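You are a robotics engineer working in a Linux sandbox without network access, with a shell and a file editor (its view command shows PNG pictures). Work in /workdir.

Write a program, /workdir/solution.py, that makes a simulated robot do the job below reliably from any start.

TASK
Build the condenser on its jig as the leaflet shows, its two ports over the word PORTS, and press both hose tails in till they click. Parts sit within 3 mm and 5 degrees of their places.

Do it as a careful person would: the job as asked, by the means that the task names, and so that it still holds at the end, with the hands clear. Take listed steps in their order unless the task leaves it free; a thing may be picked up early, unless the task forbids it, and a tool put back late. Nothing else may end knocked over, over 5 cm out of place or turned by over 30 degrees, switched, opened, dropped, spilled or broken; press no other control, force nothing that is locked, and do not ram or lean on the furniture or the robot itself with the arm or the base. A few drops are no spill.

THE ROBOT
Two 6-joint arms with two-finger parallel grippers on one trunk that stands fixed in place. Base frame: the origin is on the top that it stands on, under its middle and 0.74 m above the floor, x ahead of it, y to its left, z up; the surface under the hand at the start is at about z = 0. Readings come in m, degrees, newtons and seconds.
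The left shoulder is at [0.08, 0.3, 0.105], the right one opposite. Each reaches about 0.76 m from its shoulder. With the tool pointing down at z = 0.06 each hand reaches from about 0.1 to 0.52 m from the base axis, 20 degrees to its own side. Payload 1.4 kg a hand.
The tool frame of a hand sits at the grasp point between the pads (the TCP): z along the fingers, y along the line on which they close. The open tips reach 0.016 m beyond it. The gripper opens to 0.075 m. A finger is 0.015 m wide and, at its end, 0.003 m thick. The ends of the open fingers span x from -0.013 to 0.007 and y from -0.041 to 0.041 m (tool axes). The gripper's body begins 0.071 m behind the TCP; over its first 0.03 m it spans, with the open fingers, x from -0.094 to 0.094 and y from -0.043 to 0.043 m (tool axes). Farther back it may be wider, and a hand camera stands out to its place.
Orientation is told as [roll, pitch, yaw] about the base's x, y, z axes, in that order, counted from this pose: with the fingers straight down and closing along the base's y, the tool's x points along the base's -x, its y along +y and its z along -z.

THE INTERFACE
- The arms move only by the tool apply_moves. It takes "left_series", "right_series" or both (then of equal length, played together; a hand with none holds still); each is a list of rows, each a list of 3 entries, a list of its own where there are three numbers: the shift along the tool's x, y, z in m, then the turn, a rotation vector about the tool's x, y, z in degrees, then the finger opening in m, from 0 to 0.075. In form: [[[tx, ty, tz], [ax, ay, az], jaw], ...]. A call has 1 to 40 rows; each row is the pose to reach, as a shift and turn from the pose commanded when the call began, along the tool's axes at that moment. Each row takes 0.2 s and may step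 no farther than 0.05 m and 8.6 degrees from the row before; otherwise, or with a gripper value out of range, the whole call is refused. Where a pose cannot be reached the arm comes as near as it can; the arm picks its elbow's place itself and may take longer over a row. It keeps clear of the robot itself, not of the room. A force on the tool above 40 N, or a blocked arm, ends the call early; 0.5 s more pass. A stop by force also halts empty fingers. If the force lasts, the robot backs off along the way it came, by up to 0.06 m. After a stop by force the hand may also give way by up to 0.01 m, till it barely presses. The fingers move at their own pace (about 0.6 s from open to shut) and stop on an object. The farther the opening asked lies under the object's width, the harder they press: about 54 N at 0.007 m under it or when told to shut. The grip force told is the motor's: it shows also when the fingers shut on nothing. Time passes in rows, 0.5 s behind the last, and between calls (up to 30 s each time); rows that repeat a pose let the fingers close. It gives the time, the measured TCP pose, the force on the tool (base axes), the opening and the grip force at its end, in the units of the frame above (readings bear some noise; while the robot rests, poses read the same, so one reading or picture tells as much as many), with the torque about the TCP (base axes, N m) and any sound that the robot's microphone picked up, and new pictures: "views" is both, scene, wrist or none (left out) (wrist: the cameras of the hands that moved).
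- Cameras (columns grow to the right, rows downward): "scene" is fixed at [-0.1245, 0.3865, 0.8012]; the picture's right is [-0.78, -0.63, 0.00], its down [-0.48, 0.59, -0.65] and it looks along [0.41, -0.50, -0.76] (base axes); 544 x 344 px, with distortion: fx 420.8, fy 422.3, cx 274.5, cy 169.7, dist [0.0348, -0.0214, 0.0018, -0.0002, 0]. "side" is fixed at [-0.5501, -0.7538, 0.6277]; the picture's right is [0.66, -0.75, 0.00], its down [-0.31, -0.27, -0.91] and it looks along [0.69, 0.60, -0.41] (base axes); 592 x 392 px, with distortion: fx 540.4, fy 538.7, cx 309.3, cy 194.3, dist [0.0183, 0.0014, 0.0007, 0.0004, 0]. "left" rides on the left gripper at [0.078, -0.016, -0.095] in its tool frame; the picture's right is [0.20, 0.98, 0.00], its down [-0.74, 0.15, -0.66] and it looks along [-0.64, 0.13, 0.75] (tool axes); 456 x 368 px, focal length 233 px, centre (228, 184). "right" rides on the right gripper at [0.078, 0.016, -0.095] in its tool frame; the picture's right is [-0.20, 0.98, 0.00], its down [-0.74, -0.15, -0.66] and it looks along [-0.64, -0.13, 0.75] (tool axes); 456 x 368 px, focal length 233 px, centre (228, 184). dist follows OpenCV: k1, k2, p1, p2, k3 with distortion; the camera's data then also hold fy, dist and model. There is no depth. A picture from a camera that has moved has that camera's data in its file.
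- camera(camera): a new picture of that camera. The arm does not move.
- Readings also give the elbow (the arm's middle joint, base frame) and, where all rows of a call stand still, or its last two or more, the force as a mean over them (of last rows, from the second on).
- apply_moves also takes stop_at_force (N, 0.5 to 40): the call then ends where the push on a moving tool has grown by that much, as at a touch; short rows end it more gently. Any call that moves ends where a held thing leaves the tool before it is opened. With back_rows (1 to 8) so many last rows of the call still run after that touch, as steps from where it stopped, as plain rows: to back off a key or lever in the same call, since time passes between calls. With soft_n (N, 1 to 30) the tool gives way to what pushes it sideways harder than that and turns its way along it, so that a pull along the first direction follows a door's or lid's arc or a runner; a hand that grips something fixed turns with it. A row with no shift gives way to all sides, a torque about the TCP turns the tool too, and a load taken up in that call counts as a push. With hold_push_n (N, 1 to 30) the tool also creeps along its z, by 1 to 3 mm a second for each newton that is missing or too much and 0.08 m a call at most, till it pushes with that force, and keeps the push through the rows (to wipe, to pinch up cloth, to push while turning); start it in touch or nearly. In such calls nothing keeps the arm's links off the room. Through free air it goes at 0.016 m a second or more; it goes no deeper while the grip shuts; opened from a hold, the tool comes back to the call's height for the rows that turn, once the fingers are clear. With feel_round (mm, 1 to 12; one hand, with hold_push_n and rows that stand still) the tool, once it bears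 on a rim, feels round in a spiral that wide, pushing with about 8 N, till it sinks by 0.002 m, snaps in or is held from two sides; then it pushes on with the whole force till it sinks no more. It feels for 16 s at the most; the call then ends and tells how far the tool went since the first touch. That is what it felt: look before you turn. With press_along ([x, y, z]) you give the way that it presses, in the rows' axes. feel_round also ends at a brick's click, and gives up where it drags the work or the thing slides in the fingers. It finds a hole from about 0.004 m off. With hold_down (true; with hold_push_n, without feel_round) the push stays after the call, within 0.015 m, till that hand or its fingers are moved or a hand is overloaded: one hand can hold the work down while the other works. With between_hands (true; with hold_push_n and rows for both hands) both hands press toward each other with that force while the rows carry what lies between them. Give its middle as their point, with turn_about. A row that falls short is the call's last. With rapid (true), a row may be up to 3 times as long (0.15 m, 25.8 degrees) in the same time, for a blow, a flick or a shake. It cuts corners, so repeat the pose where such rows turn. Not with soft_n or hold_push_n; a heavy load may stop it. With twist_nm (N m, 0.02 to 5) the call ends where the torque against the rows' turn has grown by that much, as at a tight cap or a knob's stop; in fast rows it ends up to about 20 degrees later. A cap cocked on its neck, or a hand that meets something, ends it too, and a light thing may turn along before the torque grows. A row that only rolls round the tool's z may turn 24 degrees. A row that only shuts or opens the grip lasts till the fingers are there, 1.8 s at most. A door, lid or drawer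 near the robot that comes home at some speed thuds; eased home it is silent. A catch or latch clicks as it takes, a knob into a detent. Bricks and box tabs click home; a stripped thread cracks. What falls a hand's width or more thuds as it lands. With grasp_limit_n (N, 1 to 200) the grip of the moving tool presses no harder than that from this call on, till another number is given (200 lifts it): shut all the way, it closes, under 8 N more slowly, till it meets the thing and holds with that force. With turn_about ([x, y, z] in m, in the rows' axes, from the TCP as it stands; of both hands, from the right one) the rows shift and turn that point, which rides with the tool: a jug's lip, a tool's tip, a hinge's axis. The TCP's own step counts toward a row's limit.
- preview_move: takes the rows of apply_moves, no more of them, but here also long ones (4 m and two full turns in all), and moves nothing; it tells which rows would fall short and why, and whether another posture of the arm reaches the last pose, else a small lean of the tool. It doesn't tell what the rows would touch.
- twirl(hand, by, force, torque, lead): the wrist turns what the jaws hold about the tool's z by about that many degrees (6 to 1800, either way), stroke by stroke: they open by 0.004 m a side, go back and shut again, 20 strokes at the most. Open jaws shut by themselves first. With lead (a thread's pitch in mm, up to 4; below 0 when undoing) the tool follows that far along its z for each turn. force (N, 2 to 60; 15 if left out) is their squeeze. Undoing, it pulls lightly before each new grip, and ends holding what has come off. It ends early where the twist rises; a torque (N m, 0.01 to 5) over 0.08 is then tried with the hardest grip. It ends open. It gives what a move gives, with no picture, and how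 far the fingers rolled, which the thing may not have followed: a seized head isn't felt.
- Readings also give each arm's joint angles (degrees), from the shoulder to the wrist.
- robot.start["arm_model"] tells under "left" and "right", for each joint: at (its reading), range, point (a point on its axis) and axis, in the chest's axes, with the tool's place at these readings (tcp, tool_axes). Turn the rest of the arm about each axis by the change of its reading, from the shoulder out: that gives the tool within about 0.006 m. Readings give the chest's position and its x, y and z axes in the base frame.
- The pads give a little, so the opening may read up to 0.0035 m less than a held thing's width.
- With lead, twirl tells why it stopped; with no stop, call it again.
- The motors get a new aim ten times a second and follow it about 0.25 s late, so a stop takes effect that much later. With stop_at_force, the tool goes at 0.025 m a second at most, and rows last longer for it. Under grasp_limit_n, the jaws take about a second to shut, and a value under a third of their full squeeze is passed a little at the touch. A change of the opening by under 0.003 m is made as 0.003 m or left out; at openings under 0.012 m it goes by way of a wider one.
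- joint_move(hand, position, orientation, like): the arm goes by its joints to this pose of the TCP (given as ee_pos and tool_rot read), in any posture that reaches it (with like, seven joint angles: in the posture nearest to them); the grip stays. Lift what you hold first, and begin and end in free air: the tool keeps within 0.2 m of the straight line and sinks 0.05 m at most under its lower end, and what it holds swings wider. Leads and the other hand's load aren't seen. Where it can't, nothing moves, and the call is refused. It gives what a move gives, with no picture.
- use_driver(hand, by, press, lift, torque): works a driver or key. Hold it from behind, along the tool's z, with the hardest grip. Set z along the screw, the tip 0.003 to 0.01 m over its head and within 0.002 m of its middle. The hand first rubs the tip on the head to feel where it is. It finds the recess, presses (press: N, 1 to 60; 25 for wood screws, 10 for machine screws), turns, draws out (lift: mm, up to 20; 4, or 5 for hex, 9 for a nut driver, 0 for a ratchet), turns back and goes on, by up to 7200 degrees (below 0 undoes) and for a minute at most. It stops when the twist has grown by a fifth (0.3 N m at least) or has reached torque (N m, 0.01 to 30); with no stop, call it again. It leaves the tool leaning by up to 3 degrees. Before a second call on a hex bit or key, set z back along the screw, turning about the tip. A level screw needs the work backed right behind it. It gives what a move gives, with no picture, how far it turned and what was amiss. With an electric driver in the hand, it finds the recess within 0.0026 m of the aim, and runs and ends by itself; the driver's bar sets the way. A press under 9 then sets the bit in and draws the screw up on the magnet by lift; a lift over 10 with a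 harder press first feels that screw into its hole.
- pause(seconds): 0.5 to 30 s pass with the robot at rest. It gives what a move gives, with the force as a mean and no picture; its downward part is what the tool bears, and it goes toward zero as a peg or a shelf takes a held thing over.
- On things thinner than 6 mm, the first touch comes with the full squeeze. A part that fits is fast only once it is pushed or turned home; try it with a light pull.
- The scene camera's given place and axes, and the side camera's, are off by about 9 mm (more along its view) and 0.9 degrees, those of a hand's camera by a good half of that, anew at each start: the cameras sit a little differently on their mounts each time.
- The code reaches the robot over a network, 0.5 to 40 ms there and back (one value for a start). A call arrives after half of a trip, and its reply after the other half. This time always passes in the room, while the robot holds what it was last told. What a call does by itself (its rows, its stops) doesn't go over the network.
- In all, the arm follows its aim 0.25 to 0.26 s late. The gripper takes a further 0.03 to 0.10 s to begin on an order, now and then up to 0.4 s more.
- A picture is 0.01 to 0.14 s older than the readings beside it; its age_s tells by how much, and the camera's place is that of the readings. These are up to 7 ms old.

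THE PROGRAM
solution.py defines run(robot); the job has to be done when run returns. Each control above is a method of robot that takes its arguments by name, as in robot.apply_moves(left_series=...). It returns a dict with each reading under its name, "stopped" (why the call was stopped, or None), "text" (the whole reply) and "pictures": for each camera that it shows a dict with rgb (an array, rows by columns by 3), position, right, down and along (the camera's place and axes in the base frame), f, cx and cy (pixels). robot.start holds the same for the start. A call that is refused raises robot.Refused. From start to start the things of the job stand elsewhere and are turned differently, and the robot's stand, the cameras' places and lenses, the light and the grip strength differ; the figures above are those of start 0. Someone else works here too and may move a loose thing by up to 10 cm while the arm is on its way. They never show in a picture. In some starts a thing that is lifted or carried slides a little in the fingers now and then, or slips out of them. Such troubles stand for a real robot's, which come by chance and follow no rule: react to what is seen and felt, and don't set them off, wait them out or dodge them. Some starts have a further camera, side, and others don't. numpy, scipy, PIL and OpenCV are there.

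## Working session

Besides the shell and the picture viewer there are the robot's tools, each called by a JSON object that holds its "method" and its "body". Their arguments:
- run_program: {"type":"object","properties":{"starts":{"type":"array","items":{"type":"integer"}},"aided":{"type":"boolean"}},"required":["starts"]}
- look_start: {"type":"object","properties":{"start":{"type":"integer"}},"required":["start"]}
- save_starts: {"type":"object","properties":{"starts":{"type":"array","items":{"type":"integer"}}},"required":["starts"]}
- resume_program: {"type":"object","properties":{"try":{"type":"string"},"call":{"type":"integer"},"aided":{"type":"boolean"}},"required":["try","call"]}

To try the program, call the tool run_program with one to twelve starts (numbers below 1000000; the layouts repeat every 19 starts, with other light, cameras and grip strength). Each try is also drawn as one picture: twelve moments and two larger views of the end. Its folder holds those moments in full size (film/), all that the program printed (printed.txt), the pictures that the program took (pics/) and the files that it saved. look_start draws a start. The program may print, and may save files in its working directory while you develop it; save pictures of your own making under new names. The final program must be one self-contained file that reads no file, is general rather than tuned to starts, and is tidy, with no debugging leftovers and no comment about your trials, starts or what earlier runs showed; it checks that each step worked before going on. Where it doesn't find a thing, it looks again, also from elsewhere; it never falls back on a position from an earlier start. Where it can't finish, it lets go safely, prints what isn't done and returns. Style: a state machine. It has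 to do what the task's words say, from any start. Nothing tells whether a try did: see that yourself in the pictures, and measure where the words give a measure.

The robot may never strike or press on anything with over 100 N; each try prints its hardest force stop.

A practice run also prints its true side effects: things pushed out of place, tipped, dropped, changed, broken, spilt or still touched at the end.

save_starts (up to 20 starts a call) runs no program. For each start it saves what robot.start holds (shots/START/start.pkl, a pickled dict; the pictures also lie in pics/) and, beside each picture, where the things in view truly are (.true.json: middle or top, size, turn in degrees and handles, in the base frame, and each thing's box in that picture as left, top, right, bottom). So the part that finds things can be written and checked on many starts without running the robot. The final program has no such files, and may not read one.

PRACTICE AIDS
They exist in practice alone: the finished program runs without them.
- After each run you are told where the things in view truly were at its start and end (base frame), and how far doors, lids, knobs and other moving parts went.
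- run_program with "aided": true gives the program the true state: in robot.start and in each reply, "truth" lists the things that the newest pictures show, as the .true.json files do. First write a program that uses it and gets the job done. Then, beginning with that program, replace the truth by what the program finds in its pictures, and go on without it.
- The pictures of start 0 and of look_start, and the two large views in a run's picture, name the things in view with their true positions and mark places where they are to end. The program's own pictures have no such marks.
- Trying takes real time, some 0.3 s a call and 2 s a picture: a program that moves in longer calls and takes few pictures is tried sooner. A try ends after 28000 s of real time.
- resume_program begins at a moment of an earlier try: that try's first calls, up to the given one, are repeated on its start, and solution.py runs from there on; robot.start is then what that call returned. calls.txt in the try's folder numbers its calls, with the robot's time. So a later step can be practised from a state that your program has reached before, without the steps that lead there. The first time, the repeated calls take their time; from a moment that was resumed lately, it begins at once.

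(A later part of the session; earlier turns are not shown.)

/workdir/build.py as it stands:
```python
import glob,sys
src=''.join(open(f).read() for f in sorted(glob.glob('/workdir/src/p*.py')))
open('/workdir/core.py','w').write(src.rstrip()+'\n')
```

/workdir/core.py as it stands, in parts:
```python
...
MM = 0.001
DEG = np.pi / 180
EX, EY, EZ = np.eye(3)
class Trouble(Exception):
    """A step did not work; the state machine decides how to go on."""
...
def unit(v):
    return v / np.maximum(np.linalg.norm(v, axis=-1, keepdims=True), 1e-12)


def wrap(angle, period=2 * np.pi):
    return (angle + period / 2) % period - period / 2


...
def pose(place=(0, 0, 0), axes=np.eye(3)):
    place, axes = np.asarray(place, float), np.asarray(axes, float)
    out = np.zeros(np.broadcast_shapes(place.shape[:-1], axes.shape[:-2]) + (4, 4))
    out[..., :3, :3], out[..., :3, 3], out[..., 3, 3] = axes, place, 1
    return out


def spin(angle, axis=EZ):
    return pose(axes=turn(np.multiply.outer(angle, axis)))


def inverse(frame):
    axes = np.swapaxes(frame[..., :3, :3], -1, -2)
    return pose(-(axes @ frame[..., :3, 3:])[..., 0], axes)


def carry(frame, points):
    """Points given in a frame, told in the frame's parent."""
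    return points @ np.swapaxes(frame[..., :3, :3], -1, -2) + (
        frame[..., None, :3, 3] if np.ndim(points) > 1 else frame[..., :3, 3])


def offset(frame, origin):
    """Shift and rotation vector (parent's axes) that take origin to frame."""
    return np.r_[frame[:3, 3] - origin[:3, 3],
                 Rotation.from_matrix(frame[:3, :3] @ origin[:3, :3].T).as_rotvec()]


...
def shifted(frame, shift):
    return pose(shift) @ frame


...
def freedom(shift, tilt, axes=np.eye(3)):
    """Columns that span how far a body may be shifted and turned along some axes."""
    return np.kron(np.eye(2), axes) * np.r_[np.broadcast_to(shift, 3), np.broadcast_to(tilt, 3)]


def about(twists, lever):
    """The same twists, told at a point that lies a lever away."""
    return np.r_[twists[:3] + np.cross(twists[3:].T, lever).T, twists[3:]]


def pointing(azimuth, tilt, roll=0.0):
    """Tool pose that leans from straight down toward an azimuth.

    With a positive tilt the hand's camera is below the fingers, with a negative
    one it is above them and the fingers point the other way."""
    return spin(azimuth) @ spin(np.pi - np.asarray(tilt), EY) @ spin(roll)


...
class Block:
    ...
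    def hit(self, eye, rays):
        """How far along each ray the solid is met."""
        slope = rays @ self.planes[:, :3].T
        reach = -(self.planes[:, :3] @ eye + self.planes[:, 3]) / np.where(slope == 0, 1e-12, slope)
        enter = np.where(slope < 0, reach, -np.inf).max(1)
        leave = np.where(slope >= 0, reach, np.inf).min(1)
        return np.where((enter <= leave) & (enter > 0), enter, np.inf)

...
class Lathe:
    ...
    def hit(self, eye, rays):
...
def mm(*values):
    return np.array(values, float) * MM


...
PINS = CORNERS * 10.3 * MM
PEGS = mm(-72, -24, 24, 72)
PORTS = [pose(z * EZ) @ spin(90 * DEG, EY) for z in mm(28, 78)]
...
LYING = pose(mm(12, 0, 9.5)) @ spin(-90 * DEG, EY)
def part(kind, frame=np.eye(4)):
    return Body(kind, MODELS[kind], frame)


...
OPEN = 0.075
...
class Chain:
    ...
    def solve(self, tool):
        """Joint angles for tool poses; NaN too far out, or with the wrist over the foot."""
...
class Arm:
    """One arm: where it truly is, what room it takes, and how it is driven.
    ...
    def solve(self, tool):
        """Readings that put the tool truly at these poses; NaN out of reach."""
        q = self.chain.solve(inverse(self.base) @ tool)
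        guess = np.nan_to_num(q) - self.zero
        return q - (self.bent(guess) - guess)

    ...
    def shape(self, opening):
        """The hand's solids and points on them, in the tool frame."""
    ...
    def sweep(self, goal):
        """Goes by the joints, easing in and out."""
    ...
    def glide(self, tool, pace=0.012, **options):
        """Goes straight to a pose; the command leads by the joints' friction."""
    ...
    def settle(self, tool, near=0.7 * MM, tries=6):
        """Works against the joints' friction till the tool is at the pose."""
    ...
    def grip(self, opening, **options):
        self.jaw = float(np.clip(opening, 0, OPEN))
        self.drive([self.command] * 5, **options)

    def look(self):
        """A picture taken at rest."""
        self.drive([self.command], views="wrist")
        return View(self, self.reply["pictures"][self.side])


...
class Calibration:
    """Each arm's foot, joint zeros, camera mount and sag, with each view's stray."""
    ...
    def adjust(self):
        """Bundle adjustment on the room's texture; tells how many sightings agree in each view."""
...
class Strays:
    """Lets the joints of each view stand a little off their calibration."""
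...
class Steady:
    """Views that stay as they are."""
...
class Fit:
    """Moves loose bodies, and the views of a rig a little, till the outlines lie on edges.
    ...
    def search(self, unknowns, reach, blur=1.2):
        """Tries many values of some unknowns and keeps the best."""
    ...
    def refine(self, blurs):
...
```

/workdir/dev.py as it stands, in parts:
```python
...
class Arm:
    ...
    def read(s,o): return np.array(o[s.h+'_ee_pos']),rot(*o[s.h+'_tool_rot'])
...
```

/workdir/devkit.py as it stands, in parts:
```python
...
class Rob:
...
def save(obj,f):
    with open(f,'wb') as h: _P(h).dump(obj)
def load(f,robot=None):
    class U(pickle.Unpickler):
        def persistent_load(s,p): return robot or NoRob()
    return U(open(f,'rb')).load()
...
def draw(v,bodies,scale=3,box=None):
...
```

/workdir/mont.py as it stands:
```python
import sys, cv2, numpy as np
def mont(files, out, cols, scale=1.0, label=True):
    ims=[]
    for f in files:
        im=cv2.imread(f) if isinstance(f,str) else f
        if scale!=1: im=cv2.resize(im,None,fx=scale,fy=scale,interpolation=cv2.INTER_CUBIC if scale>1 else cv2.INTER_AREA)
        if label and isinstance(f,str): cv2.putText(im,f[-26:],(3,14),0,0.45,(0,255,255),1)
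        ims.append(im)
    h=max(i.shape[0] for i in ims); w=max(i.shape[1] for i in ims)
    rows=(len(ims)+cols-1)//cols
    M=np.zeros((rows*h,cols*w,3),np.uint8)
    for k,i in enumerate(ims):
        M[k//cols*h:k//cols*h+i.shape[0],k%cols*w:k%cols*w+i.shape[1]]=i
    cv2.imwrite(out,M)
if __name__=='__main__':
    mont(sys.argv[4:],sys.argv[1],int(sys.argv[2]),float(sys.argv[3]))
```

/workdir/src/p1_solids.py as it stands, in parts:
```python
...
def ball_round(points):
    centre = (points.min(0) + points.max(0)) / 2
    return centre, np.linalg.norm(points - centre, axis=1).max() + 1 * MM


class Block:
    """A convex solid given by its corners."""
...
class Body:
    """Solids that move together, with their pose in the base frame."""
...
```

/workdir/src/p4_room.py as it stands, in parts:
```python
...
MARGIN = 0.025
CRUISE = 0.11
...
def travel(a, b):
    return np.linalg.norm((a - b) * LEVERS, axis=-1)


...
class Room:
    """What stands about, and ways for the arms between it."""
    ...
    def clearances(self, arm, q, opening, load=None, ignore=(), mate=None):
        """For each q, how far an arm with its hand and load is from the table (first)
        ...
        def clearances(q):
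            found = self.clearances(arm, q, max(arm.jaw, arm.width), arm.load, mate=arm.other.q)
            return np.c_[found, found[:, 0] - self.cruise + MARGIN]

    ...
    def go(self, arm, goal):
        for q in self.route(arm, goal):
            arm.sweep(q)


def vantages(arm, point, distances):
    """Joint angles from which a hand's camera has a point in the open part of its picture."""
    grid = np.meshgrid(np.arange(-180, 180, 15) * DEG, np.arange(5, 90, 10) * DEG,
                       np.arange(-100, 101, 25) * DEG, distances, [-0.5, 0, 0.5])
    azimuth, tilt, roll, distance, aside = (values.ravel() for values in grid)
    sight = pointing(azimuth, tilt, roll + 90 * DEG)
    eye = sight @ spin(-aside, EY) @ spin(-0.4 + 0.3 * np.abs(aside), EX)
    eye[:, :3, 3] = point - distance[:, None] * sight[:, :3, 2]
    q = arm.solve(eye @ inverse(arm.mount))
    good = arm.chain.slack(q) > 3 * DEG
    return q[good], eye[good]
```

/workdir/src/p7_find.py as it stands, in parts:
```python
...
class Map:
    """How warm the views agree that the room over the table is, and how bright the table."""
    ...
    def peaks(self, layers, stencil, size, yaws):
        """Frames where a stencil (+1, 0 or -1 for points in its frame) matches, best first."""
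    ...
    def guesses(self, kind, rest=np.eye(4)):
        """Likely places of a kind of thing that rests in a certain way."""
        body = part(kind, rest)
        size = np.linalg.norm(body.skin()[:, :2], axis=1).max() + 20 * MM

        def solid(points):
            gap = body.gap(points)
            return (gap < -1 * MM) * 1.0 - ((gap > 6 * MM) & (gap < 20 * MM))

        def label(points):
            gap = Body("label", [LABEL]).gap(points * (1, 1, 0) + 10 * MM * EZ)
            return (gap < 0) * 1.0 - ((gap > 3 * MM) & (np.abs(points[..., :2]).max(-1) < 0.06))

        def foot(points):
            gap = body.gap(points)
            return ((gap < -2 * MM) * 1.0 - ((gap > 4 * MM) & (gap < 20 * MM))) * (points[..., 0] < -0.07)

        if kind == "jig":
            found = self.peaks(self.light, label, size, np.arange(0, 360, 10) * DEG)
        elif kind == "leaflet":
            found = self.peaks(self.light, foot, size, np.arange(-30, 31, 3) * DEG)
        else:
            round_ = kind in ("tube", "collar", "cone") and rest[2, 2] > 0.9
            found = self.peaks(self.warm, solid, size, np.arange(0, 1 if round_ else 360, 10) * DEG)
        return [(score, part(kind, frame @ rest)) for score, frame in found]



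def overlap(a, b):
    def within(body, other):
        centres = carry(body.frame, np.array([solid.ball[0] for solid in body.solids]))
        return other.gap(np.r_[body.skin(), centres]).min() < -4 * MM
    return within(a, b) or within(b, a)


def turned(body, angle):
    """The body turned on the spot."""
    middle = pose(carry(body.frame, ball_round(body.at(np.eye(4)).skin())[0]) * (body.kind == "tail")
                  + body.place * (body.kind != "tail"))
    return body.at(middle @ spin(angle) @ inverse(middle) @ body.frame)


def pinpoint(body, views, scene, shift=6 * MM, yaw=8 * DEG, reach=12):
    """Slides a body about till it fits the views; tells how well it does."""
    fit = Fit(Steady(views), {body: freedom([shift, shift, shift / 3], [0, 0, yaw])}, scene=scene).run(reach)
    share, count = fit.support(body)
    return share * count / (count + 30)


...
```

```bash
cd /workdir && python3 - <<'E'
s=open('src/p7_find.py').read()
a=s.index('def turned(')
s=s[:a]+'''def pinpoint(body, views, scene):
    """Slides a body about till it fits the views; tells how well it does."""
    size = ball_round(body.skin())[1]
    shift = max(6 * MM, size / 20)
    for _ in range(1 + (size > 0.2) * 2):
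        fit = Fit(Steady(views), {body: freedom([shift, shift, 2 * MM], [0, 0, min(8 * DEG, 0.01 / size)])},
                  scene=scene).run(12)
    share, count = fit.support(body)
    return share * count / (count + 30)


def find(kind, count, chart, views, scene):
    """Up to so many things of a kind that stand clear of the scene, the surest first."""
    found = []
    for rest in RESTS.get(kind, [np.eye(4)]):
        guesses = [(score, frame) for score, frame in chart.guesses(kind, rest)
                   if not any(overlap(part(kind, frame @ rest), other) for other in scene)]
        for score, frame in guesses[:count + 2]:
            if score > 0.5 * guesses[min(count, len(guesses)) - 1][0]:
                ways = [part(kind, frame @ spin(angle * DEG) @ rest) for angle in TURNS.get(kind, [0])]
                found += [(pinpoint(body, views, scene), body) for body in ways]
    things = []
    for support, body in sorted(found, key=lambda entry: -entry[0]):
        if support > SURE.get(kind, 0.25) and not any(overlap(body, other) for other in things):
            things.append(body)
    return things[:count]


RESTS = {"tail": [LYING]}
TURNS = {"collar": [0, 30, 60], "tail": [0, 180]}
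SURE = {"cone": 0.33, "leaflet": 0.2}
'''
s=s.replace("        return [(score, part(kind, frame @ rest)) for score, frame in found]\n","")
s=s.replace('''            found = self.peaks(self.light, label, size, np.arange(0, 360, 10) * DEG)
        elif kind == "leaflet":
            found = self.peaks(self.light, foot, size, np.arange(-30, 31, 3) * DEG)
        else:
            round_ = kind in ("tube", "collar", "cone") and rest[2, 2] > 0.9
            found = self.peaks(self.warm, solid, size, np.arange(0, 1 if round_ else 360, 10) * DEG)
''','''            return self.peaks(self.light, label, size, np.arange(0, 360, 10) * DEG)
        if kind == "leaflet":
            return self.peaks(self.light, foot, size, np.arange(-30, 31, 3) * DEG)
        round_ = kind in ("tube", "collar", "cone") and abs(rest[2, 2]) > 0.9
        return self.peaks(self.warm, solid, size, np.arange(0, 1 if round_ else 360, 10) * DEG)
''')
open('src/p7_find.py','w').write(s)

s=open('src/p4_room.py').read()
s=s.replace('''np.arange(-100, 101, 25) * DEG, distances, [-0.5, 0, 0.5])''','''np.arange(-100, 101, 25) * DEG, distances, [-0.45, 0, 0.45])''')
open('src/p4_room.py','w').write(s)
E
cat > src/p8_plan.py <<'E'


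# -------------------------------------------------------- grasps and seats

AZIMUTHS = np.arange(0, 360, 10) * DEG
# Steps of azimuth after which a part looks the same.
PERIODS = {"tube": 1, "collar": 9, "jacket": 36, "cone": 1, "tail": 1}
BACK = mm(0, 25, 50)      # how far the hand stands back on its way to or from a grasp
LIFT = mm(20, 45)
HOVER = 15 * MM           # over a seat's first gate
RELEASE = 10 * MM         # how much wider than a part the fingers open in its seat


class Grasp:
    """The tool's poses round a part's axis, in the part's frame, and the part's width there."""

    def __init__(self, width, height, lean, depth=0.0, cost=0.0):
        self.width, self.cost = width * MM, cost
        self.opening = min(self.width + 24 * MM, OPEN)
        self.tools = pose(height * MM * EZ) @ spin(AZIMUTHS) @ lean @ pose(-depth * MM * EZ)


def leaning(width, height, tilt, depth=0.0, cost=0.0):
    grasp = Grasp(width, height, pointing(0, tilt * DEG), depth, cost)
    grasp.name = height, tilt
    return grasp


def tail_depth(tilt):
    """Keeps the fingertips 6.5 mm past the axis, and so just off the table."""
    return 16 - (6.5 - 4.5 * abs(np.cos(tilt * DEG))) / abs(np.sin(tilt * DEG))


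GRASPS = {
    "tube": [leaning(16, 110, tilt, cost=abs(abs(tilt) - 25) / 20) for tilt in (15, 25, 35, 45, 55, -25, -45)],
    "collar": [leaning(58, height, tilt, cost=abs(tilt + 32) / 40)
               for height, tilt in ((23, -38), (22, -33), (20, -26), (20, 0), (20, 20), (20, 35))],
    "jacket": [leaning(54, height, tilt, cost=abs(tilt - 40) / 30 + (height - 80) / 50)
               for height in (80, 94) for tilt in (20, 30, 40, 50, 60)],
    "cone": [leaning(24, 64, tilt, cost=abs(abs(tilt) - 30) / 30) for tilt in (10, 20, 30, 40, 50, -30, -45)],
    "tail": [leaning(width, height, tilt, tail_depth(tilt)) for width, height in ((22, 7), (12, 25))
             for tilt in (-48, -55, -65, -78, -90, -105, -120, 55, 65, 78, 90, 105)],
}


class Seat:
    """Where a part belongs.  It comes in along its own -z and is lined up at the height
    of each gate; where the hand has no room, it is let go from one of the falls."""

    def __init__(self, name, kind, frame, gates, falls=(0,)):
        self.name, self.kind, self.frame = name, kind, frame
        self.gates, self.falls = mm(*gates), mm(*falls)
        self.body = None      # the part, once it is in

    def above(self, heights):
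        return self.frame @ pose(np.multiply.outer(heights, EZ))

    def height(self, frame):
        return (frame[:3, 3] - self.frame[:3, 3]) @ self.frame[:3, 2]

    def nearest(self, frame, height):
        """The pose at a height over the seat that is turned most like a frame."""
        local = self.frame[:3, :3].T @ frame[:3, :3]
        angle = np.arctan2(local[1, 0] - local[0, 1], local[0, 0] + local[1, 1])
        period = PERIODS[self.kind]
        return self.above(height) @ spin(angle - (period > 1) * wrap(angle, period * AZIMUTHS[1]))


def seats_on(jig):
    """The leaflet's steps, in their order."""
    def at(x, y, z):
        return jig.frame @ pose((x, y, z * MM))

    jacket = at(0, 0, 27)
    return ([Seat("a tube", "tube", at(x, y, 20), [63], range(0, 31, 6)) for x, y in PINS]
            + [Seat("the lower collar", "collar", at(0, 0, 10), [134, 119], range(0, 31, 6)),
               Seat("the jacket", "jacket", jacket, [117, 17])]
            + [Seat(f"the {name} hose tail", "tail", jacket @ port @ pose(47 * MM * EZ), [14.5])
               for name, port in zip(("lower", "upper"), PORTS)]
            + [Seat("the upper collar", "collar", at(0, 0, 119), [24, 17]),
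               Seat("the cone", "cone", at(0, 0, 136), [17])])


def strain(room, arm, tools, opening, ignore=()):
    """How tight each row of poses is for an arm, in reach and in room; infinite where it won't do."""
    q = arm.solve(tools)
    slack = arm.chain.slack(q).min(1)
    able = slack > 2 * DEG
    cost = np.full(len(tools), np.inf)
    if able.any():
        found = room.clearances(arm, q[able].reshape(-1, 6), opening, ignore=ignore)
        found = found.reshape(able.sum(), tools.shape[1], -1).min(1)
        tight = np.exp((3 * MM - np.maximum(found, 0)) / (4 * MM)).sum(1) + np.exp((4 - slack[able] / DEG) / 4)
        cost[able] = np.where(found.min(1) > 2 * MM, tight, np.inf)
    return cost


def backed(tools, distances=BACK):
    return tools[..., None, :, :] @ pose(np.multiply.outer(-distances, EZ))


def lifted(tools):
    return pose(np.outer(LIFT, EZ)) @ tools[:, None]


def taking(room, arm, body, grasp):
    """The cost of taking a body with a grasp, from each azimuth."""
    tools = body.frame @ grasp.tools
    cost = np.full(len(tools), np.inf)
    able = carry(tools, arm.shape(grasp.opening)[1])[..., 2].min(1) > 2 * MM
    if able.any():
        cost[able] = strain(room, arm, backed(tools[able]), grasp.opening)
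        able = np.isfinite(cost)
    if able.any():
        cost[able] += 0.3 * strain(room, arm, tools[able, None], grasp.width + 8 * MM)
        cost[able] += 0.3 * strain(room, arm, lifted(tools[able]), grasp.width, [body])
    return cost


def placing(room, arm, seat, tools, width, ignore):
    """The cost of seating a part that is held in these ways, and from what height it is let go."""
    heights = np.linspace(seat.falls[-1], seat.gates[0] + HOVER, 5)
    way_in = strain(room, arm, seat.above(heights) @ tools[:, None], width, ignore)
    costs = np.full((len(seat.falls), len(tools)), np.inf)
    able = np.isfinite(way_in)
    for k, fall in reversed(list(enumerate(seat.falls))):
        if able.any():
            way_out = backed(seat.above(fall) @ tools[able])
            costs[k, able] = strain(room, arm, way_out, width + RELEASE, ignore) + fall / (15 * MM)
            able = np.isfinite(costs[k])
    return 0.5 * way_in + costs.min(0), seat.falls[costs.argmin(0)]


class Way:
    """An arm and a grasp that bring a body into a seat."""

    def __init__(self, cost, arm, body, grasp, tool, seat):
        self.cost, self.arm, self.body, self.grasp, self.tool, self.seat = cost, arm, body, grasp, tool, seat


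def ways(room, bodies, seat):
    """The ways to bring one of these bodies into a seat, the easiest first."""
    found, period = [], PERIODS[seat.kind]
    for arm, grasp in itertools.product(room.arms, GRASPS[seat.kind]):
        takes = [taking(room, arm, body, grasp) for body in bodies]
        if np.isfinite(takes).any():
            places = placing(room, arm, seat, grasp.tools, grasp.width, bodies)[0]
            for body, take in zip(bodies, takes):
                costs = grasp.cost + take + np.resize(places.reshape(-1, period).min(0), len(take))
                found.append(Way(costs.min(), arm, body, grasp, grasp.tools[costs.argmin()], seat))
    return sorted((way for way in found if way.cost < np.inf), key=lambda way: way.cost)


def lookouts(room, arm, points, mate, blockers, liking):
    """Joint angles from which an arm's camera sees some points well, the best first.

    The other arm will stand at the q's in mate; liking rates the lines of sight."""
    middle = points.mean(0)
    q, eyes = vantages(arm, middle, (0.15, 0.2, 0.26, 0.33))
    sight = middle - eyes[:, :3, 3]
    local = carry(inverse(eyes), points)
    x, y = np.moveaxis(local[..., :2] / local[..., 2:], -1, 0)
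    framed = (np.abs(x) < 0.9) & (np.abs(y) < 0.72) & (y < 1.6 * np.abs(x) - 0.2)
    cost = (np.linalg.norm(sight, axis=1) / 0.15 - liking(unit(sight)) + 3 * (1 - framed.mean(1))
            + np.maximum(q[:, 2] - 135 * DEG, 0) * 3 + 0.5 * travel(q, arm.q))
    found = []
    for batch in np.array_split(np.argsort(cost), len(cost) // 60 + 1):
        if len(batch) == 0 or found and cost[batch[0]] > min(found)[0]:
            break
        for k in batch[room.clearances(arm, q[batch], 0.0, mate=mate).min(1) > MARGIN]:
            rays = points - eyes[k, :3, 3]
            reach = np.min([body.hit(eyes[k, :3, 3], unit(rays)) for body in blockers], axis=0)
            found.append((cost[k] + 4 * np.mean(reach < np.linalg.norm(rays, axis=1) - 2 * MM), k))
    return [q[k] for _, k in sorted(found)]
E
cat > src/p9_job.py <<'E'


# ----------------------------------------------------------------- the job

PARK = np.array([0, -3, 83, 70, 90, 0]) * DEG
# Postures in which a hand stays over all that may stand on the table, and sees it from all sides.
SURVEY = np.array([
    [46, 28, 47, 73, 76, -57], [23, 14, 88, 82, 134, -103], [39, -3, 112, 14, 84, -97],
    [-7, -50, 128, 60, 67, -95], [-30, -30, 115, 81, 84, -104], [-40, -13, 102, 83, 71, -85],
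    [-33, -14, 110, 82, 114, -85], [-18, 17, 63, 81, 78, -73], [49, -47, 116, 75, 79, 3],
    [30, -15, 127, 10, 136, 102], [97, -47, 118, 80, 108, 105], [29, 31, 44, 82, 45, 111]]) * DEG
# Where the leaflet may stand, till it is found.
FAR_SIDE = Body("far side", [Block([(x, y, z) for x, z in ((0.42, 0), (0.5, 0.28), (0.8, 0.28), (0.8, 0))
                                    for y in (-0.5, 0.3)])])
KIT = {"leaflet": 1, "board": 1, "jacket": 1, "cone": 1, "collar": 2, "tail": 2, "jig": 1}


def note(*words):
    pass


class Job:
    """The state machine.  Each state is a method that returns the next one."""

    def __init__(self, robot):
        self.arms = [Arm(robot, side) for side in ("right", "left")]
        self.arms[0].other, self.arms[1].other = self.arms[1], self.arms[0]
        self.room = Room(self.arms)
        self.jig, self.seats, self.way = None, [], None

    # What is known.

    @property
    def seated(self):
        return [seat.body for seat in self.seats if seat.body]

    def loose(self, kind):
        return [thing for thing in self.room.things if thing.kind == kind and thing not in self.seated]

    def park(self, arm):
        if travel(arm.q, PARK) > 0.02:
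            self.room.go(arm, PARK)

    # States.

    def wake(self):
        for arm in self.arms:
            arm.sweep(arm.q - 12 * DEG * np.eye(6)[1])
            arm.jaw = 0.0
            arm.sweep(PARK)
        return self.survey

    def survey(self):
        room, views = self.room, []
        room.things, room.cruise = [FAR_SIDE], 0.16
        for arm in self.arms:
            for q in SURVEY:
                room.go(arm, q)
                views.append(arm.look())
            self.park(arm)
        self.views = views
        return self.study

    def study(self):
        room, views = self.room, self.views
        calibration = Calibration(self.arms, views)
        calibration.adjust()
        chart, things = Map(views), []
        for kind, count in KIT.items():
            found = find(kind, count, chart, views, room.pole + room.feet + things)
            if len(found) < count:
                raise Trouble(f"a {kind} is not found")
            things += found
        for thing in things:
            thing.frame[2, 3] = RESTS.get(thing.kind, [np.eye(4)])[0][2, 3]
        board, self.jig = (next(thing for thing in things if thing.kind == kind) for kind in ("board", "jig"))
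        things += [part("tube", board.frame @ pose((x, 0, 16 * MM))) for x in PEGS]
        for reach in (8, 4):
            fit = Fit(calibration, {thing: freedom([2 * MM, 2 * MM, 0], [0, 0, 2 * DEG])
                                    for thing in things if thing.kind != "leaflet"}, scene=things)
            fit.sight(reach)
            fit.refine([4, 3, 2, 2, 1.5, 1, 1, 1, 0.7, 0.7, 0.5, 0.5][-reach - 4:])
        pinpoint(things[0], views, things)
        note("found", [(thing.kind, round(fit.support(thing)[0], 2)) for thing in things[1:]])
        room.things, room.cruise = things + [part("peg", board.frame @ pose((x, 0, 16 * MM))) for x in PEGS], CRUISE
        self.seats, self.views = seats_on(self.jig), None
        return self.choose

    def choose(self):
        seat = next((seat for seat in self.seats if not seat.body), None)
        if seat is None:
            return self.finish
        found = ways(self.room, self.loose(seat.kind), seat)
        if not found:
            raise Trouble(f"no way to bring {seat.name} in")
        self.way = found[0]
        note(seat.name, self.way.arm.side, self.way.grasp.name, round(self.way.cost, 1))
        return self.reach

    def reach(self):
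        way = self.way
        arm, body = way.arm, way.body
        self.park(arm.other)
        arm.jaw = way.grasp.opening
        self.room.go(arm, arm.solve(backed(body.frame @ way.tool)[-1]))
        for shift, reach in ((4 * MM, 16), (1.5 * MM, 8)):
            before = body.frame
            fit = Fit(Steady([arm.look()]), {body: freedom([shift, shift, 1 * MM], [0.3 * DEG, 0.3 * DEG, shift / 0.06])},
                      scene=self.room.things).run(reach)
            note("  seen", np.round(fit.support(body), 2), offset(body.frame, before) / np.repeat([MM, DEG], 3))
            if fit.support(body)[0] < 0.2:
                raise Trouble(f"the {body.kind} is not where it was")
            tool = body.frame @ way.tool
            if reach == 16:
                arm.glide(backed(tool, mm(40))[0])
                arm.glide(backed(tool, mm(3))[0], 0.008)
            arm.settle(tool, 1 * MM)
        return self.take

    def take(self):
        way = self.way
        arm, body = way.arm, way.body
        arm.grip(0)
        note("  width", arm.width)
        if abs(arm.width - way.grasp.width + 1.5 * MM) > 4 * MM:
            raise Trouble(f"the {body.kind} is not in the fingers")
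        arm.load = body.at(inverse(way.tool))
        self.room.things.remove(body)
        arm.glide(shifted(arm.tool, LIFT[-1] * EZ), 0.008)
        return self.bring

    def bring(self):
        way = self.way
        arm, seat = way.arm, way.seat
        self.measure([arm.look()], [], 3 * MM, 4 * DEG)
        tools = spin(AZIMUTHS[::PERIODS[seat.kind]]) @ inverse(arm.load.frame)
        costs, falls = placing(self.room, arm, seat, tools, way.grasp.width, [])
        if costs.min() == np.inf:
            raise Trouble(f"{seat.name} cannot be brought in as it is held")
        tool, way.fall = tools[costs.argmin()], falls[costs.argmin()]
        note("  place", round(costs.min(), 1), "fall", way.fall)
        self.room.go(arm, arm.solve(seat.above(seat.gates[0] + HOVER) @ tool))
        self.watch(tool)
        return self.insert

    def watch(self, tool):
        """Brings the other hand's camera to where it sees across the working one's line of sight."""
        arm, seat = self.way.arm, self.way.seat
        heights = np.array([seat.gates[0], seat.gates[-1], self.way.fall])
        tools = seat.above(heights) @ tool
        axis, skin = seat.frame[:3, 2], part(seat.kind).skin()
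        mouth = skin[skin[:, 2] < skin[:, 2].min() + 25 * MM][::5]
        points = carry(seat.above(heights), mouth).reshape(-1, 3)
        own = unit(np.cross(axis, carry(tools[1], arm.mount[:3, 3]) - points.mean(0)))
        hand = Body("hand", arm.shape(arm.width)[0], tools[1])
        blockers = [hand] + [thing for thing in self.room.things if thing not in self.seated and thing is not self.jig]
        mate = arm.solve(np.r_[tools, backed(tools[-1])[-1:], [arm.tool]])
        arm.other.jaw = 0.0
        for q in lookouts(self.room, arm.other, points, mate, blockers, lambda sight: 2.5 * np.abs(sight @ own))[:4]:
            try:
                return self.room.go(arm.other, q)
            except Trouble as trouble:
                note("  ", trouble)
        raise Trouble("the seat cannot be watched")

    def measure(self, views, marks, shift, tilt):
        """Fits the held part in the views, the holding hand's first; returns it as it stands."""
        arm = self.way.arm
        held = arm.load.at(views[0].tool @ arm.load.frame)
        tool = views[0].tool[:3, :3]
        if marks:
            for view in views:
                steady = Fit(Strays([view], 1.5), {}, marks, self.room.things + [held])
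                steady.sight(8)
                steady.search(np.arange(6), 8)
                steady.refine([1.5, 1, 0.8])
            held.frame = views[0].tool @ arm.load.frame
        fit = Fit(Strays(views), {held: freedom([shift, 0.7 * MM, shift], [tilt / 4, tilt, tilt / 4], tool)},
                  marks, self.room.things, {held: views[0]})
        lever = views[0].tool[:3, 3] - held.place
        fit.loose[held] = about(fit.loose[held], -lever)
        fit.run(14)
        before, arm.load = arm.load, held.at(inverse(views[0].tool) @ held.frame)
        note("  held", [np.round(fit.support(held, view), 2) for view in views],
             [np.round(fit.support(body)[0], 2) for body in marks],
             offset(arm.load.frame, before.frame) / np.repeat([MM, DEG], 3))
        return held

    def line_up(self, height):
        """Corrects the held part's pose at a gate till both cameras see it over its seat."""
        arm, seat = self.way.arm, self.way.seat
        for _ in range(6):
            held = self.measure([arm.look(), arm.other.look()], [self.jig] + self.seated, 1.5 * MM, 2 * DEG)
            goal = seat.nearest(held.frame, height)
            miss = offset(inverse(seat.frame) @ held.frame, inverse(seat.frame) @ goal)
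            note("  miss", miss / np.repeat([MM, DEG], 3))
            self.way.correction = held.frame @ inverse(arm.tool @ arm.load.frame)
            if np.linalg.norm(miss[:2]) < 0.6 * MM and abs(miss[2]) < 1.5 * MM and np.linalg.norm(miss[3:]) < 1 * DEG:
                break
            arm.settle(self.tool_at(height), 0.4 * MM)

    def tool_at(self, height):
        """The tool's pose that has the held part at a height over its seat."""
        way = self.way
        held = way.correction @ way.arm.tool @ way.arm.load.frame
        return inverse(way.correction) @ way.seat.nearest(held, height) @ inverse(way.arm.load.frame)

    def height(self):
        way = self.way
        return way.seat.height(way.correction @ way.arm.tool @ way.arm.load.frame)

    def insert(self):
        way = self.way
        arm, seat = way.arm, way.seat
        way.correction = np.eye(4)
        self.line_up(seat.gates[0] + 0.6 * HOVER)
        for gate in seat.gates:
            arm.glide(self.tool_at(gate), 0.005)
            arm.settle(self.tool_at(gate), 0.4 * MM)
            self.line_up(gate)
        for height in (max(seat.gates[-1] - 15 * MM, way.fall), way.fall):
            arm.glide(self.tool_at(height), 0.004)
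            note("  down", height, round(self.height(), 4), arm.force, offset(arm.tool, self.tool_at(height)) / np.repeat([MM, DEG], 3))
            if self.height() > height + 4 * MM:
                raise Trouble(f"{seat.name} does not go in")
        return self.release

    def release(self):
        way = self.way
        arm, seat = way.arm, way.seat
        body = way.body
        body.frame = seat.nearest(arm.tool @ arm.load.frame, 0.0)
        arm.grip(way.grasp.width + RELEASE)
        arm.load = None
        self.room.things.append(body)
        arm.glide(backed(arm.tool)[-1], 0.008)
        return self.verify

    def verify(self):
        way = self.way
        arm, seat, body = way.arm, way.seat, way.body
        home = body.frame
        fit = Fit(Strays([arm.look(), arm.other.look()], 1.5), {body: freedom(2 * MM, 1 * DEG)},
                  [self.jig] + self.seated, self.room.things).run(12)
        note("  seated", np.round(fit.support(body), 2), offset(body.frame, home) / np.repeat([MM, DEG], 3))
        body.frame, seat.body = home, body
        return self.choose

    def finish(self):
        for arm in self.arms:
            self.park(arm)


def run(robot):
    job = Job(robot)
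    state = job.wake
    while state:
        state = state()
E
python3 build.py
cat >> devkit.py <<'E'
import os,traceback
from mont import mont
def fmt(w):
    if isinstance(w,np.ndarray): return '['+' '.join(fmt(x) for x in w)+']'
    if isinstance(w,(list,tuple)): return '('+' '.join(fmt(x) for x in w)+')'
    if isinstance(w,(float,np.floating)): return ('%.4f'%w if 0<abs(w)<0.005 and False else '%.2f'%w).rstrip('0').rstrip('.') if abs(w)>=0.005 else '0'
    return str(w)
def drive(robot,resume=None,until=None,pics=True,patch=None,maxsteps=400):
    """runs the state machine, logging to log.txt, pickling at each state"""
    robot=Rob(robot); log=open('log.txt','w',buffering=1); os.makedirs('st',exist_ok=True); os.makedirs('fit',exist_ok=True)
    core.note=lambda *w: print(*[fmt(x) for x in w],file=log)
    orun=core.Fit.run; cnt=[0]
    def frun(s,*a,**k):
        r=orun(s,*a,**k)
        if pics and len(s.views)<=3:
            cnt[0]+=1; cv2.imwrite('fit/%04d_%03d.jpg'%(robot.n,cnt[0]),np.hstack([draw(v,s.bodies,2) for v in s.views]),[1,90])
        return r
    core.Fit.run=frun
    odrive=core.Arm.drive
    def adrive(s,*a,**k):
        r=odrive(s,*a,**k)
        if not r: core.note('!! drive',robot.n,s.reply['stopped'],s.reply['text'][:250].replace('\n',' '))
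        return r
    core.Arm.drive=adrive
    if resume:
        job,name,n=load('/workdir/runs/'+resume,robot); robot.n=n
        for a in job.arms: a.note(robot.start)
        state=getattr(job,name)
    else: job=Job(robot); state=job.wake
    if patch: state=patch(job) or state
    t=time.time()
    for _ in range(maxsteps):
        if not state or (until and until(job,state.__name__)): break
        core.note('>',state.__name__,robot.n,int(time.time()-t))
        save((job,state.__name__,robot.n),'st/%04d_%s.pkl'%(robot.n,state.__name__))
        try: state=job.step(state) if hasattr(job,'step') else state()
        except Exception: core.note(traceback.format_exc()[-900:]); break
    if state: save((job,state.__name__,robot.n),'st/%04d_end.pkl'%robot.n)
    pickle.dump(robot.log,open('calls.pkl','wb'))
    print('calls',robot.n,'seated',len(job.seated),'wall',int(time.time()-t))
    return job,robot
E
cat > solution.py <<'E'
import os; os.environ['OMP_NUM_THREADS']=os.environ['OPENBLAS_NUM_THREADS']='1'
import sys; sys.path.insert(0,'/workdir')
from devkit import *
def run(robot):
    drive(robot,until=lambda job,name: len(job.seated)==6)
E
```

```text
(no output)
```

{"method": "run_program", "body": {"starts": [0,17]}}

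```text
start 0: the program ran to its end; ended at 265 s after 140 calls; force stops 0; side effects: condenser tube3 is still touched; picture: runs/011_start0/film.png
truly, at the start (base frame, m): vapour tube middle [0.326, 0.166, 0.076], turned -77.0 degrees; vapour tube middle [0.337, 0.119, 0.076], turned -77.0 degrees; vapour tube middle [0.348, 0.072, 0.076], turned -77.0 degrees; vapour tube middle [0.359, 0.026, 0.076], turned -77.0 degrees; drilled collar middle [0.373, -0.068, 0.016], turned 119.0 degrees; drilled collar middle [0.098, 0.101, 0.016], turned -172.0 degrees; water jacket middle [0.286, -0.241, 0.053], turned -86.0 degrees; copper cone middle [0.106, -0.096, 0.033], turned 105.0 degrees; brass hose tail middle [0.154, -0.169, 0.01], turned 27.0 degrees; brass hose tail middle [0.165, -0.301, 0.01], turned -33.0 degrees; peg board middle [0.342, 0.096, 0.021], turned -77.0 degrees; leaflet middle [0.551, -0.027, 0.133], turned -90.0 degrees
truly, at the end (base frame, m): vapour tube middle [0.325, 0.166, 0.076], turned -77.0 degrees; vapour tube middle [0.337, 0.119, 0.076], turned -77.0 degrees; vapour tube middle [0.348, 0.072, 0.076], turned -77.0 degrees; vapour tube middle [0.229, -0.06, 0.092], turned -80.0 degrees; drilled collar middle [0.373, -0.068, 0.016], turned 119.0 degrees; drilled collar middle [0.098, 0.101, 0.016], turned -172.0 degrees; water jacket middle [0.286, -0.241, 0.053], turned -86.0 degrees; copper cone middle [0.106, -0.096, 0.033], turned 105.0 degrees; brass hose tail middle [0.154, -0.169, 0.01], turned 27.0 degrees; brass hose tail middle [0.165, -0.301, 0.01], turned -33.0 degrees; peg board middle [0.342, 0.096, 0.021], turned -77.0 degrees; leaflet middle [0.551, -0.027, 0.133], turned -90.0 degrees
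calls 140 seated 0 wall 272

start 17: the program ran to its end; ended at 495 s after 344 calls; force stops 0; side effects: condenser tube1 is still touched; condenser tube3 is still touched; picture: runs/011_start17/film.png
truly, at the start (base frame, m): vapour tube middle [0.419, 0.275, 0.076], turned -109.0 degrees; vapour tube middle [0.403, 0.23, 0.076], turned -109.0 degrees; vapour tube middle [0.387, 0.184, 0.076], turned -109.0 degrees; vapour tube middle [0.372, 0.139, 0.076], turned -109.0 degrees; drilled collar middle [0.214, 0.141, 0.016], turned -177.0 degrees; drilled collar middle [0.209, 0.223, 0.016], turned -180.0 degrees; water jacket middle [0.401, -0.177, 0.053], turned -75.0 degrees; copper cone middle [0.092, -0.03, 0.033], turned 169.0 degrees; brass hose tail middle [0.143, -0.218, 0.01], turned 16.0 degrees; brass hose tail middle [0.248, -0.249, 0.01], turned 22.0 degrees; peg board middle [0.395, 0.207, 0.021], turned -109.0 degrees; leaflet middle [0.586, -0.083, 0.133], turned -92.0 degrees
truly, at the end (base frame, m): vapour tube middle [0.28, -0.06, 0.082], turned 150.0 degrees; vapour tube middle [0.301, -0.04, 0.106], turned -150.0 degrees; vapour tube middle [0.386, 0.184, 0.076], turned -109.0 degrees; vapour tube middle [0.3, -0.061, 0.082], turned -169.0 degrees; drilled collar middle [0.214, 0.141, 0.016], turned -177.0 degrees; drilled collar middle [0.209, 0.223, 0.016], turned -180.0 degrees; water jacket middle [0.401, -0.177, 0.053], turned -75.0 degrees; copper cone middle [0.092, -0.03, 0.033], turned 169.0 degrees; brass hose tail middle [0.143, -0.218, 0.01], turned 16.0 degrees; brass hose tail middle [0.248, -0.249, 0.01], turned 22.0 degrees; peg board middle [0.394, 0.207, 0.021], turned -109.0 degrees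; leaflet middle [0.586, -0.083, 0.133], turned -92.0 degrees
calls 344 seated 2 wall 590
```

```bash
cd /workdir && cat runs/011_start0/log.txt | cut -c1-220; cat runs/011_start17/log.txt | cut -c1-200 | tail -75
```

```text
> wake 0 0
> survey 4 4
> study 66 128
found ((board 0.61) (jacket 0.46) (cone 0.54) (collar 0.43) (collar 0.37) (tail 0.45) (tail 0.4) (jig 0.37) (tube 0.5) (tube 0.43) (tube 0.47) (tube 0.51))
> choose 66 153
a tube left (110 25) 0.5
> reach 66 156
  seen [0.46 116] [-2.66 0.86 -0.89 -0.07 -0.04 0.01]
  seen [0.55 145] [3.37 -2.71 -1.83 -0.06 0.2 -0.01]
> take 79 175
  width 0.01
> bring 81 178
  held ([0.56 139]) () [-4.66 1.39 2.57 0.14 -2.13 0.22]
  place 0.2 fall 0
> insert 87 198
  held ([0.59 139] [0.75 38]) (0.36) [8.14 -1.12 -4.82 0.51 4.66 -0.26]
  miss [5.26 -7.77 9.5 -3.35 -2.91 0]
  held ([0.6 142] [0.46 49]) (0.34) [-0.12 -0.01 0.35 0.05 0.21 -0.02]
  miss [0.15 -0.23 0.42 -0.17 -0.12 0]
  held ([0.59 143] [0.45 57]) (0.36) [0.14 0.04 -0.18 0.02 -0.04 -0.01]
  miss [0.45 -0.48 -1.26 -0.24 -0.17 0]
  held ([0.61 141] [0.47 54]) (0.36) [0.18 0.01 0.16 0.01 0.21 0]
  miss [0.67 -1.83 0.11 -0.48 -0.24 0]
  held ([0.62 142] [0.43 54]) (0.36) [-0.27 0.1 0.11 -0.06 0.1 0.03]
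  miss [-1.06 1.64 2.33 0.38 0.27 0]
  held ([0.63 141] [0.45 55]) (0.35) [0.12 0.11 -0.06 -0.07 0.09 0.04]
  miss [1.18 -0.99 -1.87 -0.34 -0.16 0]
  held ([0.63 141] [0.38 55]) (0.35) [0.07 0.06 0.41 0.03 0.48 -0.01]
  miss [-0.17 0.28 -0.31 -0.27 -0.21 0]
  down 0.05 0.05 [1.1 -1.6 0.3] [0.2 0.18 -0.93 0.27 0.22 0]
  down 0 0.01 [0.6 -0.9 1.5] [2.52 -3.66 10.32 -1.77 -0.85 0.01]
Traceback (most recent call last):
  File "/workdir/devkit.py", line 103, in drive
    try: state=job.step(state) if hasattr(job,'step') else state()
                                                           ~~~~~^^
  File "/workdir/core.py", line 1646, in insert
    raise Trouble(f"{seat.name} does not go in")
core.Trouble: a tube does not go in

> reach 141 262
  seen [0.53 128] [-1.43 -1.82 -0.8 0.07 0.18 -0.01]
  seen [0.59 155] [-0.64 -0.44 -0.03 -0.06 0.17 0.01]
> take 150 278
  width 0.01
> bring 152 283
  held ([0.64 142]) () [0.76 0.33 -0.91 -0.22 0.67 0.17]
  place 0.6 fall 0
> insert 156 295
  held ([0.75 119] [0.81 111]) (0.37 0.68) [-1.22 -0.41 1.18 0.19 -1 -0.13]
  miss [-1.24 -4.4 1.28 0.67 0.75 0]
  held ([0.72 97] [0.77 110]) (0.35 0.66) [0.14 0 -0.09 0.01 0.02 -0.01]
  miss [-0.23 0.42 -0.19 -0.1 -0.16 0]
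  held ([0.75 111] [0.77 89]) (0.38 0.64) [-0.22 -0.03 0.14 0 -0.08 0]
  miss [0.34 -1.29 0.1 -0.18 -0.02 0]
  held ([0.71 84] [0.68 89]) (0.37 0.68) [0.08 -0.14 -0.15 0.07 0.06 -0.05]
  miss [0.88 1.23 -1.04 0.22 -0.14 0]
  held ([0.69 85] [0.74 89]) (0.37 0.69) [-0.28 -0.1 0.39 0.03 -0.06 -0.02]
  miss [1 1.23 -0.66 0.08 -0.17 0]
  held ([0.71 85] [0.74 93]) (0.37 0.63) [0.39 0.03 -0.34 0.02 0.03 -0.02]
  miss [0.14 -0.18 -2.43 0.08 -0.18 0]
  held ([0.71 85] [0.75 89]) (0.37 0.65) [-0.09 0.1 -0.07 -0.05 0 0.03]
  miss [0.54 0.3 -1.07 -0.01 -0.14 0]
  held ([0.76 110] [0.75 89]) (0.37 0.64) [0.03 0.14 0.18 -0.09 0.05 0.06]
  miss [-0.44 -0.67 0.37 -0.04 0.15 0]
  down 0.05 0.05 [0.1 0.9 0.6] [0.69 -0.03 -2.06 -0.15 0.23 0]
  down 0 0 [-0.3 0.4 3.3] [0.47 -0.44 0.81 0.03 0.15 0]
> release 220 403
> verify 222 407
  seated [0.71 120] [0.19 -1.8 0.82 -0.58 -0.22 0]
> choose 224 410
a tube left (110 -25) 2.8
> reach 224 411
  seen [0.38 35] [-0.74 -2.63 -0.05 0.03 0.13 0.02]
  seen [0.43 52] [-0.1 0.41 -0.26 0.1 -0.05 -0.01]
> take 233 430
  width 0.02
> bring 235 436
  held ([0.43 50]) () [0.15 0.15 -0.47 0.05 -0.07 0.02]
  place 2.4 fall 0
> insert 242 468
  held ([0.46 44] [0.74 96]) (0.44 0.62 0.74) [0.19 -0.72 0.02 0.27 0.06 0.13]
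  miss [-0.73 -4.3 7.08 0.07 0.83 0]
  held ([0.45 40] [0.73 100]) (0.45 0.62 0.74) [0.14 0.27 0.35 -0.11 0.17 -0.05]
  miss [0.85 -0.71 -0.55 -0.1 -0.02 0]
  held ([0.42 40] [0.72 78]) (0.45 0.48 0.72) [0.28 0.43 0.34 -0.19 0.21 -0.09]
  miss [0.88 0.34 0.02 0.07 -0.19 0]
  held ([0.43 37] [0.73 76]) (0.45 0.53 0.72) [-0.14 -0.65 -0.08 0.28 -0.08 0.13]
  miss [-0.65 0.86 -1.02 0.16 0.24 0]
  held ([0.43 40] [0.83 102]) (0.45 0.6 0.75) [-1.54 -1.63 -0.53 0.74 -0.75 0.35]
  miss [-1.73 -1.25 -3.23 -0.64 0.74 0]
  held ([0.43 41] [0.76 103]) (0.44 0.62 0.74) [0.57 0.52 -0.03 -0.29 0.2 -0.14]
  miss [1.04 -1.67 -1.52 -0.32 -0.63 0]
  held ([0.42 39] [0.87 83]) (0.45 0.54 0.72) [0.4 0.49 0.31 -0.21 0.24 -0.1]
  miss [0.19 0.98 -0.76 0.17 -0.14 0]
  held ([0.4 38] [0.84 82]) (0.45 0.47 0.7) [-0.35 -0.61 -0.08 0.27 -0.16 0.13]
  miss [-2.12 0.35 2.88 0.09 0.63 0]
  held ([0.4 38] [0.88 83]) (0.45 0.54 0.73) [-0.02 0.18 0.01 -0.07 0.01 -0.03]
  miss [-0.13 0.82 -0.1 0.08 -0.17 0]
  held ([0.41 39] [0.86 111]) (0.45 0.6 0.73) [-0.19 -0.08 -0.49 0.01 -0.23 0]
  miss [0.58 -1.71 0.84 -0.28 0.1 0]
  held ([0.37 38] [0.87 85]) (0.46 0.51 0.69) [0.28 -0.04 0.08 -0.01 0.11 0]
  miss [0.41 0.77 -0.18 0.09 -0.05 0]
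  held ([0.38 39] [0.82 83]) (0.44 0.55 0.71) [-0.62 -0.17 0.23 0.13 -0.14 0.06]
  miss [-1.99 -0.34 0.82 0.08 0.39 0]
  down 0.05 0.04 [1.2 -1.7 0.3] [1.94 -0.24 -3.67 0.34 0 0]
  down 0 0.02 [1.5 3.7 8.4] [-1.25 -0.38 24.02 -2.4 -0.69 0.01]
Traceback (most recent call last):
  File "/workdir/devkit.py", line 103, in drive
    try: state=job.step(state) if hasattr(job,'step') else state()
                                                           ~~~~~^^
  File "/workdir/core.py", line 1646, in insert
    raise Trouble(f"{seat.name} does not go in")
core.Trouble: a tube does not go in
```

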